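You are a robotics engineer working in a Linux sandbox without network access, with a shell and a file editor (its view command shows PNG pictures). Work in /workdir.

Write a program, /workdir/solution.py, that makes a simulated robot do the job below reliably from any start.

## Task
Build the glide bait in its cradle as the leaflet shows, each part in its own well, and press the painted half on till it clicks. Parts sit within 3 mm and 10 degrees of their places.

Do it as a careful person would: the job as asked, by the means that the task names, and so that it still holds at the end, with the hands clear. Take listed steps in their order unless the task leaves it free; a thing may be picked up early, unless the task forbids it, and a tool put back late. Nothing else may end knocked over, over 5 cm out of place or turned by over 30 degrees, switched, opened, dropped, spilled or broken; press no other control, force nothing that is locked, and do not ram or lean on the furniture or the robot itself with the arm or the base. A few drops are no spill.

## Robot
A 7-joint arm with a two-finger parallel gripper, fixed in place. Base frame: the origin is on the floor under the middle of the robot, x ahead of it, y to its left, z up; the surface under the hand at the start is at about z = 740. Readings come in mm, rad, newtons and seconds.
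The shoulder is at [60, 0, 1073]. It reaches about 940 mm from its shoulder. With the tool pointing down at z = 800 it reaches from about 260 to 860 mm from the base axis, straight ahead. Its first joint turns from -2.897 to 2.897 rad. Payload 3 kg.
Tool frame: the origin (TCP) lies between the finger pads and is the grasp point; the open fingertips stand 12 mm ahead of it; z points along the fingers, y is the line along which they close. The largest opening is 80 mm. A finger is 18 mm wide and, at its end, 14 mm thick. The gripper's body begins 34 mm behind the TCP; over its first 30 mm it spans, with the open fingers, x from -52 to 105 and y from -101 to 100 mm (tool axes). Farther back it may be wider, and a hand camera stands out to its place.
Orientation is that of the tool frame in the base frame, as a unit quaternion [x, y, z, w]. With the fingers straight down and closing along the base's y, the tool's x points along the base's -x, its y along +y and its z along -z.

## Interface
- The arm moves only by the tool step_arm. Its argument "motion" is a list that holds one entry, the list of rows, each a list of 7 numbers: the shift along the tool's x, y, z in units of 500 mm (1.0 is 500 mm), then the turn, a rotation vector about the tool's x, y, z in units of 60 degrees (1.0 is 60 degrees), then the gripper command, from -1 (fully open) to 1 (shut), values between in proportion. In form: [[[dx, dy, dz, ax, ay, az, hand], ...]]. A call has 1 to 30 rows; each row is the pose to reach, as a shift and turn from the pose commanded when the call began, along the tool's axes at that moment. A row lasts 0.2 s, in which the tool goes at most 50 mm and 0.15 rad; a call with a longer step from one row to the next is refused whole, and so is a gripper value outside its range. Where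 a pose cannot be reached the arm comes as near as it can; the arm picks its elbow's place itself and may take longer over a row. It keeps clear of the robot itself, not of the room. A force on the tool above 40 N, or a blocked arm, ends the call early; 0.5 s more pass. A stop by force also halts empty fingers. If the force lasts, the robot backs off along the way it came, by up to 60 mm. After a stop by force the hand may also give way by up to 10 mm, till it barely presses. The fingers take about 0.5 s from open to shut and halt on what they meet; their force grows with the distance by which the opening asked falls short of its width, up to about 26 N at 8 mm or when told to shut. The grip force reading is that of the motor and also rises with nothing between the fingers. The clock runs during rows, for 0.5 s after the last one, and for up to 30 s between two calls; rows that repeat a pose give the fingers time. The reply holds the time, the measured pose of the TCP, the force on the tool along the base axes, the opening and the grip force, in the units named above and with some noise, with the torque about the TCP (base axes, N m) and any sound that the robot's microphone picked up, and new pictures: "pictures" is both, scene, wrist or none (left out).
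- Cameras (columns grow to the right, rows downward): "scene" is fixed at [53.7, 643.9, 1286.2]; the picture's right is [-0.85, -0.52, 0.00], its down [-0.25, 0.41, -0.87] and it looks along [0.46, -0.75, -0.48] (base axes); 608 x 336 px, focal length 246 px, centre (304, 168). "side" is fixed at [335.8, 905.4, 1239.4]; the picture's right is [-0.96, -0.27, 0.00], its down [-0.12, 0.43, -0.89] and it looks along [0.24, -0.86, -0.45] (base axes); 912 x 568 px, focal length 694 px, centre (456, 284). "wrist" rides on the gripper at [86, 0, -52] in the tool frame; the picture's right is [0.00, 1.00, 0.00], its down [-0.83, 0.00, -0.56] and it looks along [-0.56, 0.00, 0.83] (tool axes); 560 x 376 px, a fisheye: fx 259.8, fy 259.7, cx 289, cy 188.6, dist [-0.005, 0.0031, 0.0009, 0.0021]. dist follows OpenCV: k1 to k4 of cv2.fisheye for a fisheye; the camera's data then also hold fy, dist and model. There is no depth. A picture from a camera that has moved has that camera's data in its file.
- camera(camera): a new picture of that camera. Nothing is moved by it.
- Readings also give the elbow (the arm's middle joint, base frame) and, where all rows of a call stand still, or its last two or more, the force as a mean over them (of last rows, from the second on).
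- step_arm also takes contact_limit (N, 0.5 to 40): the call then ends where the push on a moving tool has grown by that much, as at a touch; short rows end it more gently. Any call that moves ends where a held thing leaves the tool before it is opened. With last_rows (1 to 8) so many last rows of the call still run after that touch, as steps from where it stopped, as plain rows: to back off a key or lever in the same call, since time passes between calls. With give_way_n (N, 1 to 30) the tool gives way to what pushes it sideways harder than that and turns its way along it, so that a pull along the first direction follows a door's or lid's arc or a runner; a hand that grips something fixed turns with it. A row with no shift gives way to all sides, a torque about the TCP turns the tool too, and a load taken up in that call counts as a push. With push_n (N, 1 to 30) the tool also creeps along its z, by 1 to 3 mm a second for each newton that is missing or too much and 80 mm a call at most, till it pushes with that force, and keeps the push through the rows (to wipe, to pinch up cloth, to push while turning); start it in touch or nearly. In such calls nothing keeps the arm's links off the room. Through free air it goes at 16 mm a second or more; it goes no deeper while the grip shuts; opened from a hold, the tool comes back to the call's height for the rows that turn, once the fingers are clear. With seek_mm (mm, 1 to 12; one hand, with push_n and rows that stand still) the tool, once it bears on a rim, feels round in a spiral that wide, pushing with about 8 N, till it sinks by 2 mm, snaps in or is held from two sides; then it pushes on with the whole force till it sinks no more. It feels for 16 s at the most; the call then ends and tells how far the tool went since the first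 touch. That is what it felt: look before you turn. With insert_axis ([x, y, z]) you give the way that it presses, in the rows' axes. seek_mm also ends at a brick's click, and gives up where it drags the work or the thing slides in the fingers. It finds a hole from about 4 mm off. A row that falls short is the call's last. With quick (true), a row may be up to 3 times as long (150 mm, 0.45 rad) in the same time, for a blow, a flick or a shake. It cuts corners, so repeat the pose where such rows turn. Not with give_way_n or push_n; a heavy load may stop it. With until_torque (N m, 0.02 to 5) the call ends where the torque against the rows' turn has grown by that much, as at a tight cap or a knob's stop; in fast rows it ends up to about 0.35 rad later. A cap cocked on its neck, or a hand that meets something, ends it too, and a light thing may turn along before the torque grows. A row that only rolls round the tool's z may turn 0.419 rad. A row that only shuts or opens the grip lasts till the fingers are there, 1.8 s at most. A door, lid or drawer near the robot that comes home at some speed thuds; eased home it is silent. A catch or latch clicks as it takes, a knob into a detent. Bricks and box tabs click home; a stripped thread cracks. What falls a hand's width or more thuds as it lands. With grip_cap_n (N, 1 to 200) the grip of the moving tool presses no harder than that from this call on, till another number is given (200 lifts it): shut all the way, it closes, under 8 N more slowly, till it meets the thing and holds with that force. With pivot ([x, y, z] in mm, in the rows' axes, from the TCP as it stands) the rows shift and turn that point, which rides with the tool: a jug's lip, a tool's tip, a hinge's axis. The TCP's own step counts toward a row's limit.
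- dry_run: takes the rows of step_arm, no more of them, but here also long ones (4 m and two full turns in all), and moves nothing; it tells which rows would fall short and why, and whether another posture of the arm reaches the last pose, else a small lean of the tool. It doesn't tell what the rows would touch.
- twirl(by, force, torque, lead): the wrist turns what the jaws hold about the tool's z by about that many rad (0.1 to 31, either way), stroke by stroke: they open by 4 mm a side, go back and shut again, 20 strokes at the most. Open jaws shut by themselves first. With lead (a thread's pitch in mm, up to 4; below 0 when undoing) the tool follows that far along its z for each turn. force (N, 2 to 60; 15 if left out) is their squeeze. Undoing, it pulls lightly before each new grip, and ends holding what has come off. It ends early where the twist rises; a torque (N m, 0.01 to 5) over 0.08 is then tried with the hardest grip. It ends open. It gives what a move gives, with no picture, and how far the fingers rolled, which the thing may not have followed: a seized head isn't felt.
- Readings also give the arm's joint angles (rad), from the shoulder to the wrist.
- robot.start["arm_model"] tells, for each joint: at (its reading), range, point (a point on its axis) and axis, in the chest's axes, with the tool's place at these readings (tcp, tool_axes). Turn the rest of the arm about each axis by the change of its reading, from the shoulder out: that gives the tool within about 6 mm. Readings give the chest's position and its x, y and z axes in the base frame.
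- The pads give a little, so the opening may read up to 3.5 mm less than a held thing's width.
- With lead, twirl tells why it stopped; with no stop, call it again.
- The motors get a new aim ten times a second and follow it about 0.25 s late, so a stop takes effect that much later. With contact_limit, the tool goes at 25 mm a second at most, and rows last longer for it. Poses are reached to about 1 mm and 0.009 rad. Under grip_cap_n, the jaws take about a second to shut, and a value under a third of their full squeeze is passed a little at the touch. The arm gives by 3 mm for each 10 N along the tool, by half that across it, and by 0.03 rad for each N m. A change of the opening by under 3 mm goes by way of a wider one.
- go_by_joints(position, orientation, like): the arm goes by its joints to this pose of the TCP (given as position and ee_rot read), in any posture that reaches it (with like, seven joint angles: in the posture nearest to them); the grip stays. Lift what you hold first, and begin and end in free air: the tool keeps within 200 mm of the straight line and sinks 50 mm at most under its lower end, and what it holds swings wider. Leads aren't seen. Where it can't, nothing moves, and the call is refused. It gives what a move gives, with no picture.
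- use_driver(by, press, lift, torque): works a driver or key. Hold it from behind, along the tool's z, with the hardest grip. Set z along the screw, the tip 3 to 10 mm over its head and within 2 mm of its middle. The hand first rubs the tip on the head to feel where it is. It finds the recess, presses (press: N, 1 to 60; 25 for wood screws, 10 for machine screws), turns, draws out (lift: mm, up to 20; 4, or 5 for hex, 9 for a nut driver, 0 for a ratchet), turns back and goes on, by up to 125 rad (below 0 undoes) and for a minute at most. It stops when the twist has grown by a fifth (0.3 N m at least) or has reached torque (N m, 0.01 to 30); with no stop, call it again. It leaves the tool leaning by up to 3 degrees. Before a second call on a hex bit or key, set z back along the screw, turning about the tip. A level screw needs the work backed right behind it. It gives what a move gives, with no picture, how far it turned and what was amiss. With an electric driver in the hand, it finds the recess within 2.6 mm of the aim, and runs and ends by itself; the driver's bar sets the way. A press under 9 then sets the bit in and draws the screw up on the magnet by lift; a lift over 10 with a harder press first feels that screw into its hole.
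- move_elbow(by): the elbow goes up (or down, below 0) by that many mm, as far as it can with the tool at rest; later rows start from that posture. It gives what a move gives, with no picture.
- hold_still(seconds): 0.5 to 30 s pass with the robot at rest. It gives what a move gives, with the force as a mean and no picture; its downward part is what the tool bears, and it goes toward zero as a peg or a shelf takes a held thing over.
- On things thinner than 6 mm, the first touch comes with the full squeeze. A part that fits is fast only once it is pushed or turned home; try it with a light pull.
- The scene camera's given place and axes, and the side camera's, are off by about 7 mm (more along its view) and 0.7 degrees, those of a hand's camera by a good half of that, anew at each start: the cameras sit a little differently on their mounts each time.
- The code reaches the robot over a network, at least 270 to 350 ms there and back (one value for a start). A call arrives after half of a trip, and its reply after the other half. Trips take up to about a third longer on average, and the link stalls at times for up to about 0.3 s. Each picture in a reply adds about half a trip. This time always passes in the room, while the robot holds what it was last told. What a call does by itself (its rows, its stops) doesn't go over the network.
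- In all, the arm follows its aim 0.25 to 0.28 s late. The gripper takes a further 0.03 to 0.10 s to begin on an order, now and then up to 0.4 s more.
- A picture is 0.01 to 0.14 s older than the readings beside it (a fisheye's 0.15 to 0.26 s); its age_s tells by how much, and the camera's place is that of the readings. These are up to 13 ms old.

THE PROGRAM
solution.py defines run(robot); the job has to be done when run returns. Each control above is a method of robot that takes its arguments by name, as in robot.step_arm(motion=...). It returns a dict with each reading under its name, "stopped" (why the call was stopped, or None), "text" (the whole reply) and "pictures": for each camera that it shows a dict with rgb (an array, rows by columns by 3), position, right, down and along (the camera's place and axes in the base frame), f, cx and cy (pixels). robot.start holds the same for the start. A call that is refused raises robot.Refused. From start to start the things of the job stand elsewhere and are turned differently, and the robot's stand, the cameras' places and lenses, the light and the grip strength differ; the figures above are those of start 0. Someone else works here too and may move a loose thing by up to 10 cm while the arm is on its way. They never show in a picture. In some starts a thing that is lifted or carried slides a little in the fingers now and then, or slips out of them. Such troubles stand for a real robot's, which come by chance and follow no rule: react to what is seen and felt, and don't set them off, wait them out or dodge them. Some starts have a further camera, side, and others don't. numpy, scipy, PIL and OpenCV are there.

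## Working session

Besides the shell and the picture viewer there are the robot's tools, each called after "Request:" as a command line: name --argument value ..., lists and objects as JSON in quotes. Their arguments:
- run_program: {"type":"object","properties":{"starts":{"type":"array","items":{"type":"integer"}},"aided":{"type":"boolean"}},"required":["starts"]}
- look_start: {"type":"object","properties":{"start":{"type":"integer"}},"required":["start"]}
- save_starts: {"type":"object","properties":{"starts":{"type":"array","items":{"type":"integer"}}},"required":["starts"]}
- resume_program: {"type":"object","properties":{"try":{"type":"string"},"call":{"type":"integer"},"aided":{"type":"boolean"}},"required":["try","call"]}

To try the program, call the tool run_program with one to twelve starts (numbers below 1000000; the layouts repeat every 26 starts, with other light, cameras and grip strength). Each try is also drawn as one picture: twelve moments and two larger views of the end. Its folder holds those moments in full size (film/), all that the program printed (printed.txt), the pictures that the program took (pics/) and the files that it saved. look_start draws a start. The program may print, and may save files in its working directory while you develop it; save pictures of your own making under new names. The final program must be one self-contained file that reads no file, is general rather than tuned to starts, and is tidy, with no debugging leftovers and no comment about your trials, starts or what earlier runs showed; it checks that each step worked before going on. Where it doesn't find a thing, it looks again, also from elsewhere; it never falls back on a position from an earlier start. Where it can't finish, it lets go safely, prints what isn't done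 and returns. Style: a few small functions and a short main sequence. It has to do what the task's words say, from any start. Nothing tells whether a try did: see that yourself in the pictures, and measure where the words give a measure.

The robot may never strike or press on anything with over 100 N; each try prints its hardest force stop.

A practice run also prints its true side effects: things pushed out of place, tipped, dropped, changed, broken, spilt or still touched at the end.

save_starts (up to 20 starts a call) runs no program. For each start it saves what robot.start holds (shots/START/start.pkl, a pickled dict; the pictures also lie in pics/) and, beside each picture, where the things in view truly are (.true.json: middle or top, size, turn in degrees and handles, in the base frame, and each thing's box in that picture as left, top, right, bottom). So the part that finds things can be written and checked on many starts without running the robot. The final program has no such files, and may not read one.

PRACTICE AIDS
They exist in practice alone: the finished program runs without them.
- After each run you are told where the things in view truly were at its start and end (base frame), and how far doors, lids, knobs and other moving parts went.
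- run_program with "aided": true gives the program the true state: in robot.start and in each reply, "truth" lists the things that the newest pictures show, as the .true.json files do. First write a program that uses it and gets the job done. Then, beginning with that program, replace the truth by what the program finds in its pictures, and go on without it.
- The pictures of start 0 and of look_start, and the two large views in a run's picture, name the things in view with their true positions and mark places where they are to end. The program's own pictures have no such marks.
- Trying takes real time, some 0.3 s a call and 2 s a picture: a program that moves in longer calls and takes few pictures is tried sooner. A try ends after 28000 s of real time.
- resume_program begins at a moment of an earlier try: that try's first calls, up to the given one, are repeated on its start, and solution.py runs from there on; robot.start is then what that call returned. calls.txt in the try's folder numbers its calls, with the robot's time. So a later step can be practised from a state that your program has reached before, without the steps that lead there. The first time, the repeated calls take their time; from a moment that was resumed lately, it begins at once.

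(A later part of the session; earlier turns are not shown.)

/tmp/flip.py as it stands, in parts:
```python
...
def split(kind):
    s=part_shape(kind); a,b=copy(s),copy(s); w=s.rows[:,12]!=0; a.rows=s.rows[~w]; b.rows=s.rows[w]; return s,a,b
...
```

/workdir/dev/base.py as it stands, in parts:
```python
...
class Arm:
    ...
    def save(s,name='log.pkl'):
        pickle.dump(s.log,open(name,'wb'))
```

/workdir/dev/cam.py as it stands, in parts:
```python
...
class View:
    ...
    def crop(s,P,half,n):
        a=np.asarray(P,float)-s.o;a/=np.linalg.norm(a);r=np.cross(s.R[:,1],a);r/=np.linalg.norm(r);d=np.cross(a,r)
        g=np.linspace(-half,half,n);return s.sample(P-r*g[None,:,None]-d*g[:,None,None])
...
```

View /workdir/runs/038_start157/film.png

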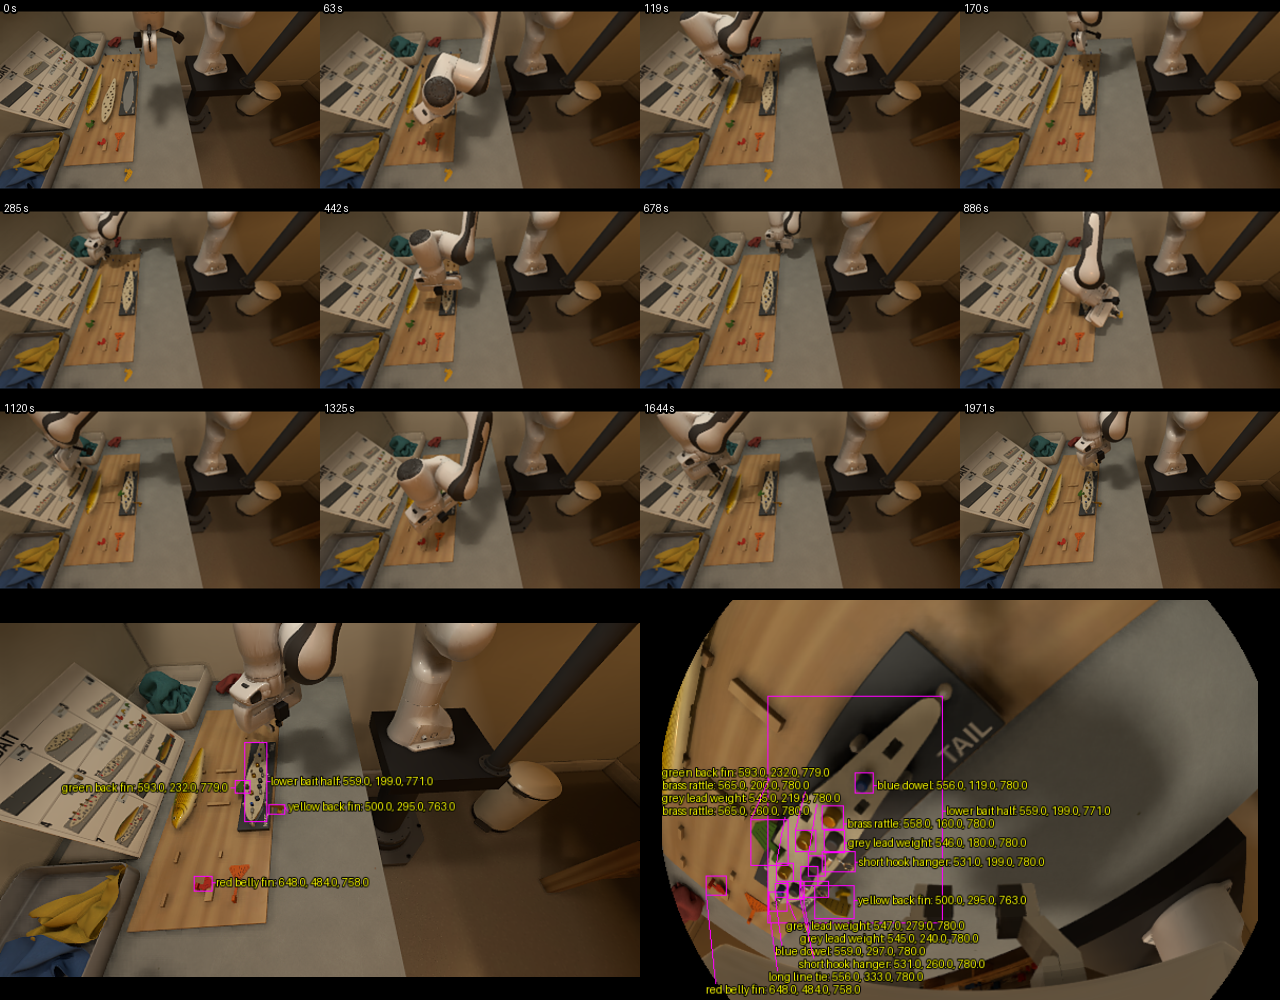

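```bash
cd /workdir; python3 -c "
from PIL import Image, ImageDraw
import glob
S=[156,158,159,160,161,162,163,165,166,167,157,164]
W=Image.new('RGB',(4*480,3*322))
for i,s in enumerate(S):
    im=Image.open(f'runs/038_start{s}/film.png').crop((640,600,1280,1000)).resize((480,300))
    f=sorted(glob.glob(f'runs/038_start{s}/film/*'))[-1]
    im=Image.open(f).crop((100,60,420,275+60)).resize((375,322))
    ImageDraw.Draw(im).text((4,4),str(s),fill='white')
    W.paste(im,((i%4)*480,(i//4)*322))
W.save('/tmp/end038.png')
W=Image.new('RGB',(4*480,3*322))
for i,s in enumerate(S):
    f=sorted(glob.glob(f'runs/038_start{s}/pics/*wrist.png'),key=lambda p:int(p.split('/')[-1].split('_')[0]))[-1]
    im=Image.open(f).resize((480,322))
    ImageDraw.Draw(im).text((4,4),str(s),fill='white')
    W.paste(im,((i%4)*480,(i//4)*322))
W.save('/tmp/end038w.png')
"; cat src/70_look.py src/80_handle.py
```

```text
# ------------------------------------------------------------------------------------------------- looking
def mind_posture(arm, bench):
    """The elbow drifts aside with time, till the shoulder turns over.  That is undone high above the cradle."""
    if abs(arm.reply["joint angles"][2]) > 1.1:
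        above = apply(bench.frame, (0, -30, 200))
        if arm.go(*route(bench, arm.aim, pose(above, rot(z=azimuth(above)) @ DOWN), arm.reply["opening"])):
            arm.unwind()


def travel(arm, bench, end, step=40, rest=1, pictures="none", **carried):
    """Takes the tool to a pose on a clear way, and on a new one from wherever the arm falls short."""
    if arm.reply["t"] > TIME_LIMIT:
        raise Trouble("the job has taken too long")
    for _ in range(3):
        if not carried:
            mind_posture(arm, bench)
        way = route(bench, arm.aim, end, arm.reply["opening"], **carried)
        if arm.go(*way, step=step, rest=rest, pictures=pictures):
            return
        note("SHORT", bench.local(arm.tool[:3, 3]), bench.local(end[:3, 3]))  #dev
        carried.pop("via", None)
    raise Trouble("the arm fell short")


def look_from(arm, bench, tool, **options):
    travel(arm, bench, tool, rest=4, pictures="wrist", **options)
    return arm.view


def likeliest(name, views):
    """The rough pose of a large thing from the first view that shows it plainly, or else from the best one."""
    best = None, 0.42
    for view in views:
        T, likely = spot(name, view)
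        note("spot", name, T[:3, 3], heading(T), likely)  #dev
        best = max(best, (T, likely), key=lambda item: item[1])
        if likely > 0.55:
            break
    if best[0] is None:
        raise Trouble(f"the {name} is not to be seen")
    return best[0]


def first_views(arm):
    """The fixed camera's view, then those of the hand as it turns on the spot."""
    yield SceneView(arm.robot.start["pictures"]["scene"])
    here = arm.aim[:3, 3]
    for turn in (0, -70, 70, 140):
        yield arm.picture(pose(here, rot(z=azimuth(here) + turn) @ DOWN))


def overview(arm, bench):
    """Views of the bench from high above."""
    tag("overview")  #dev
    for xy in ((0, -20), (-170, -110), (170, -110)):
        yield look_from(arm, bench, bench.frame @ pose((*xy, 240), rot(z=90) @ DOWN))


def look_over(arm, bench, T, count):
    """Pictures of a large thing from poses that differ as much as can be."""
    along, yaw, pitch, right = grid([-75, 0, 75], np.linspace(-1, 1, 9) * (30 + 10 * count), [-12, 0, 28], [-20, 20]).T
    R = rot(z=azimuth(T[:3, 3]) + WRIST_MIDDLE + yaw) @ rot(y=pitch) @ DOWN
    tools = aimed(apply(T, along[:, None] * (1, 0, 0)), R, 165, right, 12)
    tools = tools[in_reach(tools, 10) & (bench.room(tools, 80) > 15)]
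    if not len(tools):
        raise Trouble("there is no room for a look")
    q, chosen = to_turns(tools) / (100, 100, 100, 25, 25, 80), [awkwardness(tools).argmin()]
    while len(chosen) < count:
        chosen.append(norm(q[:, None] - q[chosen], axis=2).min(1).argmax())
    return [look_from(arm, bench, tools[k]) for k in sorted(chosen, key=lambda k: q[k, 5])]


def locate_large(arm, bench, name, T=None, calibrate=False):
    """The exact pose of the cradle or of a half, which is expected at T, if that is given.  The painted half's
    outline tells little about its tilt, so a level pose on one of the grounds is preferred for it."""
    shape, mount = SHAPES[name], arm.mount.copy()
    for _ in range(3):
        T = likeliest(name, overview(arm, bench)) if T is None else T
        tag("cal" if calibrate else name)  #dev
        views, found = look_over(arm, bench, T, 8 if calibrate else 5 if shape.painted else 3), []
        starts = [(levelled(T), (30, 30, 10, 0.005 if shape.painted else 2, 2, 10), 0)]
        starts += [(pose(at_height(T[:2, 3], bench.frame[2, 3] + z), rot(z=heading(T))), LEVEL, credit)
                   for z, credit in LID_LEVELS if shape.painted]
        for (start, spread, credit), flip in product(starts, (0, 180)):
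            arm.mount[:] = mount
            T = fit(shape, start @ pose(R=rot(z=flip)), views, FAR, spread, calibrate=calibrate)
            found.append((match(shape, T, views)[0] + credit, T, arm.mount.copy()))
        share, T, arm.mount[:] = max(found, key=lambda item: item[0])
        note("located", name, bench.local(T[:3, 3]), rotvec(inv(bench.frame) @ T), [f[0] for f in found])  #dev
        if share > 0.72:
            return T
        T, arm.mount[:] = None, mount
    raise Trouble(f"the {name} could not be located")


def get_bearings(arm):
    """Finds the bench and the lower half, and calibrates the camera on the way."""
    T = raised(likeliest("cradle", first_views(arm)), -CRADLE_Z)
    bench = Bench(T if apply(inv(T), SHOULDER)[1] < 0 else T @ pose(R=rot(z=180)))
    bench.put_half("lower half", locate_large(arm, bench, "lower half", calibrate=True))
    note("mount", arm.mount[:3, 3] - CAMERA_AT @ CAMERA_AXES, rotvec(arm.mount))  #dev
    bench.frame = bench.face = levelled(locate_large(arm, bench, "cradle"))
    return bench


def survey(arm, bench, shift=0):
    """Goes over the whole bench and lists the loose parts."""
    views = []
    tag("survey")  #dev
    for k, x in enumerate((-390, -220, 50, 230, 410)):
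        for y in (-190, -70, 50, 170)[::(-1) ** (k + 1)]:
            tool = bench.frame @ pose((x + shift, y + 86 - shift, TABLE_Z + 147), rot(z=90) @ DOWN)
            while not in_reach(tool, 8) and norm(tool[:2, 3]) > 500:
                tool[:2, 3] -= 10 * unit(tool[:2, 3] - SHOULDER[:2])
            views.append(look_from(arm, bench, tool))
    bench.take_stock(views)
    note("stock", [(t.kinds[0][:3], *bench.local(t.middle)[:2].round().astype(int).tolist(), round(float(t.weight), 2)) for t in bench.loose if t.weight > 0.17])  #dev


def locate(arm, bench, thing):
    """Finds out what the thing is and how it lies.  Returns the pictures of it, or None if nothing is there."""
    views = []
    tag("locate")  #dev
    while len(views) < 4 and (tool := next_look(bench, thing, views, arm.aim, arm.reply["opening"])) is not None:
        views.append(look_from(arm, bench, tool))
        if len(views) < 2:
            continue
        kind, T = identify(bench, thing, views, leaning=len(views) > 2)
        share, tint = match(SHAPES[kind], T, views)[0], tint_at(T[:3, 3], views, bench.grey)
        if RADII.get(kind) == 6:
            kind = min(("weight", "rattle"), key=lambda kind: norm(tint - TINTS[kind]))
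        note("see", thing.kinds, thing.weight, kind, bench.local(T[:3, 3]), "up", T[2, :3], share, tint, T=T, kind=kind)  #dev
        enough = 0.6 if len(views) == 2 or thing.weight < 0.25 else 0.52
        if share > enough and tinted_like(kind, tint) and bench.possible(thing, kind, T):
            thing.put(kind, rested(kind, T)).weight = max(thing.weight, 0.3)
            bench.loose = [other for other in bench.loose if other.T is not None or not thing.covers(other.middle)]
            return views
        if share < (0.33 if thing.weight > 0.2 else 0.5) and (kind not in PLATES or thing.doubt > 6):
            break
    bench.loose.remove(thing)


def find(arm, bench, kind):
    """A loose part of the kind, located, and the pictures of it.  Fainter marks are looked at only after new
    surveys, and last of all the cradle is searched."""
    for least, shift in ((0.2, 25), (0.08, -20), (0, None)):
        for thing in sorted(bench.loose, key=bench.promise, reverse=True):
            if kind in thing.kinds and bench.promise(thing) > least and thing in bench.loose:
                views = locate(arm, bench, thing)
                if views and thing.kinds == [kind]:
                    return thing, views
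        if shift is not None:
            survey(arm, bench, shift)
            for point in grid(np.arange(-125, 126, 50), [-22, 15], [0]):
                bench.mislay(Thing([kind], None), apply(bench.face, point), 0.07)
    raise Trouble(f"no {kind} is to be found")


def seat_height(bench, well, views):
    """How far the peg in a well stands above its place; infinite if it is not seen there."""
    shape, place = SHAPES[well[0]], bench.well(well)
    starts = [raised(place, z) for z in (0, 3, 6, 9)]
    if well[0] in PLATES:
        out = unit(shape.points.mean(0) * (1, 1, 0))
        edge = pose(out * (38 if well[0] == "tail fin" else 11))
        starts += [place @ edge @ pose(R=rot(*tilt * np.cross(UP, out))) @ inv(edge) for tilt in (3, 6, 9, 12)]
    found = [fit(shape, T, views, NEAR[1:], (0.3, 0.3, 2, 2, 2, 2), between=True) for T in starts]
    rated = [(match(shape, T, views, True)[0], (T - place)[2, 3]) for T in found if (T - place)[2, 3] > -2]
    note("seat", well[0], *max(rated + [(0.45, np.inf)])[::-1])  #dev
    return max(rated + [(0.45, np.inf)])[1]


def look_at(arm, bench, thing, count):
    """Close pictures of a thing from different sides."""
    views = []
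    tag("look at")  #dev
    for _ in range(count):
        tool = next_look(bench, thing, views, arm.aim, arm.reply["opening"])
        views += [] if tool is None else [look_from(arm, bench, tool)]
    return views


def locate_painted(arm, bench):
    """Locates the painted half anew.  Its outline is faint, so its head is put right by the painted eye."""
    half, shape = bench.halves["painted half"], SHAPES["fish eye"]
    T = half.put("painted half", locate_large(arm, bench, "painted half", half.T)).T
    views = look_at(arm, bench, Thing([], None).put("fish eye", T), 3)
    found = [fit(shape, T @ pose(start), views, (5, *NEAR), (5, 5, 5, 0.005, 0.005, 0.005))
             for start in grid([-4, 0, 4], [-2, 2], [-6, 0, 6])]
    best = max(found, key=lambda E: match(shape, E, views)[0])
    x, y, z = (inv(T) @ best)[:3, 3]
    note("eye", np.array([x, y, z]), match(shape, best, views))  #dev
    if len(views) > 1 and match(shape, best, views)[0] > 0.85:
        pitch, yaw = np.degrees(np.array([-z * (abs(z) > 2.5), y / 2]) / FISH_EYE[0])
        half.put("painted half", T @ pose((x, y / 2, 0), rot(y=pitch, z=yaw)))
    return half.T


def in_hand(kind, held, view):
    """The held thing's pose in the tool's frame: as before, unless the picture shows that it has slid down."""
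    shape, T = SHAPES[kind], view.tool @ held
    found = [fit(shape, view.tool @ raised(held, slide), [view], NEAR, (0.25, 0.2, 1.5, 0.5, 1.5, 0.5), held[:3, :3].T,
                 between=True) for slide in (0, 2, 4, 6, 8)]
    share, slide = max((match(shape, F, [view], True)[0], (inv(view.tool) @ F - held)[2, 3]) for F in found)
    note("in hand", slide, match(shape, T, [view], True)[0], share, view.opening, T0=T, kind=kind)  #dev
    return raised(held, slide) if share > match(shape, T, [view], True)[0] + 0.15 else held


# ------------------------------------------------------------------------------------------------- handling
def drawn_back(tool, by=25):
    return tool @ pose((0, 0, -by))


def approach(arm, tool):
    """Brings the open fingers to the pose."""
    arm.move(tool, step=4, contact_limit=6)
    note("approach", bool(arm.reply["stopped"]), apply(inv(arm.tool), tool[:3, 3]), arm.reply["ft_force"])  #dev
    if norm((arm.tool - tool)[:3, 3]) > (3 if arm.reply["stopped"] else 5):
        raise Trouble("the fingers met something on their way")


def nudge_in(arm, tool, peg):
    """Brings the open fingers to the pose while the hand nudges back what is in its way.  If they stay short, the
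    pads must still reach over the middle of the peg, or they would squeeze it away."""
    arm.move(tool, step=3, rest=2, contact_limit=18)
    note("approach", bool(arm.reply["stopped"]), apply(inv(arm.tool), tool[:3, 3]), arm.reply["ft_force"])  #dev
    x, _, z = apply(inv(arm.tool) @ peg, np.arange(-7.5, 8)[:, None] * UP).T
    if norm((arm.tool - tool)[:3, 3]) > (7 if ((abs(x) < FINGER_HALF - 0.5) & (z < TIP - 0.7)).any() else 2):
        raise Trouble("the fingers did not get far enough")


def close_on(arm, width):
    """Shuts the fingers and checks that they hold something of that width."""
    arm.fingers(0)
    note("closed", arm.reply["opening"], width, arm.reply["ft_force"])  #dev
    if not arm.holds(width):
        raise Trouble("the fingers did not close on it as planned")


def take(arm, bench, thing, plan, views):
    """Picks a part up.  Returns its pose in the tool's frame."""
    shape = SHAPES[thing.kinds[0]]
    arm.fingers(plan.opening)
    tag("hover")  #dev
    view = look_from(arm, bench, drawn_back(plan.pick))
    T = fit(shape, thing.T, views + [view], NEAR[2:], (2, 2, 2, 3, 3, 3), between=True)
    note("hover", T[:3, 3] - thing.T[:3, 3], match(shape, T, [view], True), T=T, kind=thing.kinds[0])  #dev
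    if match(shape, T, [view], True)[0] < 0.25 and all(norm(T[:3, 3] - point) > 3 for point in bench.unseen):
        bench.unseen.append(T[:3, 3])
        raise Trouble("it does not show between the fingers")
    tool = pose((T - thing.T)[:3, 3]) @ plan.pick
    bench.failed.append(tool)
    if plan.nudges:
        thing.weight = 1      # it is worth several tries
        nudge_in(arm, tool, T)
    else:
        approach(arm, tool)
    close_on(arm, plan.width)
    bench.failed.pop()
    held = pose(apply(inv(arm.tool), tool[:3, 3]) * (1, 0, 1)) @ inv(plan.grip)
    arm.go(drawn_back(raised(arm.aim, 14), 8), step=10)
    return held


def carry(arm, bench, thing, place, held, via=()):
    """Brings the held thing to a pose.  Returns how it sits in the fingers there, and a picture."""
    load = apply(held, SHAPES[thing.kinds[0]].points[::3])
    tag("carry")  #dev
    view = look_from(arm, bench, place @ inv(held), step=30, via=via, without=thing, load=load)
    if not arm.holds(None):
        raise Trouble("it slipped out of the fingers")
    return in_hand(thing.kinds[0], held, view), view


def lower(arm, tool, limit):
    """Lowers the tool to a pose, or till it meets that force.  Returns how far short it stays."""
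    arm.move(raised(tool, -0.5), step=2.5, contact_limit=limit)
    note("lowered", (arm.tool - tool)[:3, 3], arm.reply["ft_force"], bool(arm.reply["stopped"]))  #dev
    return (arm.tool - tool)[2, 3]


def set_in(arm, bench, thing, seat, held):
    """Lowers the held thing into its seat, a pose in the bait's frame; where it meets a rim, it looks again and
    then tries the points round about.  Tells whether it is in, and how it sits in the fingers."""
    is_part, kind = thing in bench.loose, thing.kinds[0]
    for attempt, aside in enumerate(np.vstack([np.zeros((2, 2)), circle(1.5, 6), circle(2.9, 11)])):
        if attempt in (0, 1, 2, 8):
            via = detour(bench, arm.aim, bench.face @ seat) if is_part and not attempt else ()
            held, view = carry(arm, bench, thing, raised(bench.face @ seat, 17), held, via)
            if is_part:
                bench.follow([view], Thing([], None).put(kind, view.tool @ held))
        tool = bench.face @ pose((*aside, 0)) @ seat @ inv(held)
        arm.go(raised(tool, 12), step=10)
        if lower(arm, tool, 12 if is_part else 5) < (5.3 if is_part else 3.3):
            return True, held
        if not is_part:
            arm.move(raised(arm.aim, 4), step=0.5)      # slowly, so that the parts under it stay in their wells
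    bench.failed.append(tool)
    arm.go(raised(arm.aim, 20), step=10)
    return False, held


def let_go(arm, by):
    """Opens the fingers by so much and draws them back.  Returns a picture from there."""
    arm.fingers(min(arm.reply["opening"] + by, 80))
    tag("let go")  #dev
    return arm.picture(drawn_back(arm.aim), step=10)


def put_down(arm, bench, thing, place, held):
    """Sets the held thing down on the bench."""
    held, _ = carry(arm, bench, thing, raised(place, 12), held)
    lower(arm, raised(place @ inv(held), -4), 2.5)
    thing.put(thing.kinds[0], arm.tool @ held).weight = 2
    let_go(arm, 14)


def upright_at(bench, point, along=True):
    """The tool's pose with the fingertips at a point of the bait's frame, closing along the bait or across it."""
    tools = bench.face @ pose(np.add(point, TIP * UP), rot(z=np.array([0, 180]) + 90 * along) @ DOWN)
    return tools[awkwardness(tools).argmin()]


def press(arm, bench, point, force):
    """Presses with the shut fingertips on a point of the bait's frame.  Returns how far above it they end."""
    tool = upright_at(bench, point)
    travel(arm, bench, raised(tool, 18))
    arm.fingers(0)
    arm.move(raised(tool, -1 - force / 2), step=1.2, contact_limit=force)
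    height = (arm.tool - tool)[2, 3]
    note("pressed", point, height, arm.reply["ft_force"], arm.reply["stopped"])  #dev
    arm.go(raised(tool, 25), step=10)
    return height


def ease_tail(arm, bench, well):
    """The tail fin overhangs and tips out of its well unless its peg leans on the well's front wall.  So it is
    pushed flat and forward, and then let go slowly from under a finger.  Returns a picture of it."""
    tool = upright_at(bench, (*well[1:], 2.8))
    arm.fingers(17)
    if norm((arm.aim - tool)[:3, 3]) < 16:
        tool = tool @ pose(R=rot(z=180 * (angle(arm.aim[:3, 0], tool[:3, 0]) > 90)))
        arm.move(raised(tool, 2), step=2)
    else:
        travel(arm, bench, raised(tool, 24))
        arm.go(raised(tool, 12))
    arm.move(tool, step=0.7, contact_limit=4)
    arm.fingers(0)
    arm.move(pose(-0.8 * bench.face[:3, 0]) @ arm.aim, rest=3)
    arm.fingers(17)
    tag("ease")  #dev
    return arm.picture(raised(arm.aim, 18), step=0.7)


def tip_over(arm, bench, thing, start, end):
    """Pushes a fin over with the shut fingertips."""
    travel(arm, bench, raised(start, 20))
    arm.fingers(0)
    arm.move(start, end, step=4, contact_limit=6)
    note("tipped", (arm.tool - end)[:3, 3], arm.reply["ft_force"])  #dev
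    arm.go(raised(arm.aim, 30), step=10)
    bench.mislay(thing, thing.middle + (end - start)[:3, 3] / 3)


def touch_down(arm):
    """Lowers the tool till it touches something: leaning as it does or, if the arm cannot do that, upright."""
    for lean in (1, 0):
        tool = from_turns(to_turns(arm.aim) * (1, 1, 1, lean, lean, 1))
        arm.move(tool, raised(tool, -150), step=5, contact_limit=4)
        if arm.reply["stopped"]:
            return


def back_off(arm):
    """Sets down what may be left between the fingers, lets go and rises."""
    if arm.grip == 0 and arm.holds(None):
        touch_down(arm)
    arm.fingers(min(max(arm.reply["opening"] + 6, arm.grip), 80))
    arm.move(drawn_back(raised(arm.aim, 30), 20), step=15, rest=2)


# ------------------------------------------------------------------------------------------------- the parts
def sits(arm, bench, well, views):
    """Makes sure that a part sits in its well, and presses it down if it stands high.  If it does not sit, it is
    listed as loose again."""
    thing = bench.seated[well]
    for attempt in range(8):
        bench.follow(views)
        height = seat_height(bench, well, views)
        if height < SEATED:
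            return True
        if attempt and height > 10 or attempt == (7 if well[0] == "tail fin" else 3):
            break
        if well[0] == "tail fin" and height < 10:
            ease_tail(arm, bench, well)
        elif attempt:
            press(arm, bench, (*well[1:], 9 + SEAT_Z), 5)
        views = look_at(arm, bench, thing, 2)
    bench.mislay(bench.seated.pop(well), thing.T[:3, 3])
    return False


def move_part(arm, bench, thing, views, well):
    """Takes a part to its well, or to the table if it cannot be held for that.  Tells whether it is in the well."""
    if push := plan_tipping(bench, thing):
        tip_over(arm, bench, thing, *push)
        return False
    plan = plan_step(bench, thing, well)
    if not plan:
        bench.failed.append(pose(thing.middle))
        raise Trouble("the fingers have no room")
    note("plan", well, "insert" if plan.into_well else "park", plan.cost, plan.width, plan.opening, "lean", angle(plan.pick[:3, 2], -UP), angle((plan.place @ plan.grip)[:3, 2], -UP), "grip", plan.grip[:3, 3])  #dev
    held, place = take(arm, bench, thing, plan, views), plan.place
    if plan.into_well:
        done, held = set_in(arm, bench, thing, inv(bench.face) @ place, held)
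        if done:
            view = ease_tail(arm, bench, well) if well[0] == "tail fin" else let_go(arm, 5)
            bench.loose.remove(thing)
            bench.seated[well] = thing.put(well[0], bench.well(well))
            return sits(arm, bench, well, [view])
        place = standing(well[0], place[:3, :3], free_spot(bench, thing))
    put_down(arm, bench, thing, place, held)
    return False


def recover(arm, bench, thing):
    """After a mishap, looks for the part under the hand or just behind it, if it can be there, then everywhere."""
    under, origin, near = bench.local(arm.tool[:3, 3]), bench.local(thing.middle), True
    if arm.grip == 0 and thing in bench.loose:
        near = arm.holds(None) or norm((under - origin)[:2]) < 40
        if not near and (abs(under[:2]) < (170, 45)).all():
            under[1], near = (under[1] + 45 * np.sign(origin[1])) / 2, True
        bench.mislay(thing, apply(bench.frame, under))
    back_off(arm)
    if thing in bench.loose and not (near and locate(arm, bench, thing)):
        survey(arm, bench)


def fill(arm, bench, well):
    """Gets a part into the well."""
    for _ in range(10):
        thing, views = find(arm, bench, well[0])
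        try:
            if move_part(arm, bench, thing, views, well):
                return
        except Trouble as trouble:
            print(f"{well[0]}: {trouble}")
            note("TROUBLE", well[0], trouble, bench.local(arm.tool[:3, 3]))  #dev
            recover(arm, bench, thing)
    raise Trouble(f"a {well[0]} is not in its well")


def fill_all(arm, bench):
    """Fills the wells in the leaflet's order and goes over them all once more."""
    for _ in range(3):
        for well in LEAFLET:
            if well not in bench.seated:
                checkpoint(arm, bench)  #dev
                fill(arm, bench, well)
        checkpoint(arm, bench)  #dev
        tag("check")  #dev
        views = look_over(arm, bench, bench.face, 4)
        if not bench.follow(views):
            raise Trouble("the lower half has left the cradle")
        if all([seat_height(bench, well, views) < SEATED or sits(arm, bench, well, views) for well in LEAFLET]):
            return
    raise Trouble("not all parts sit in their wells")
```

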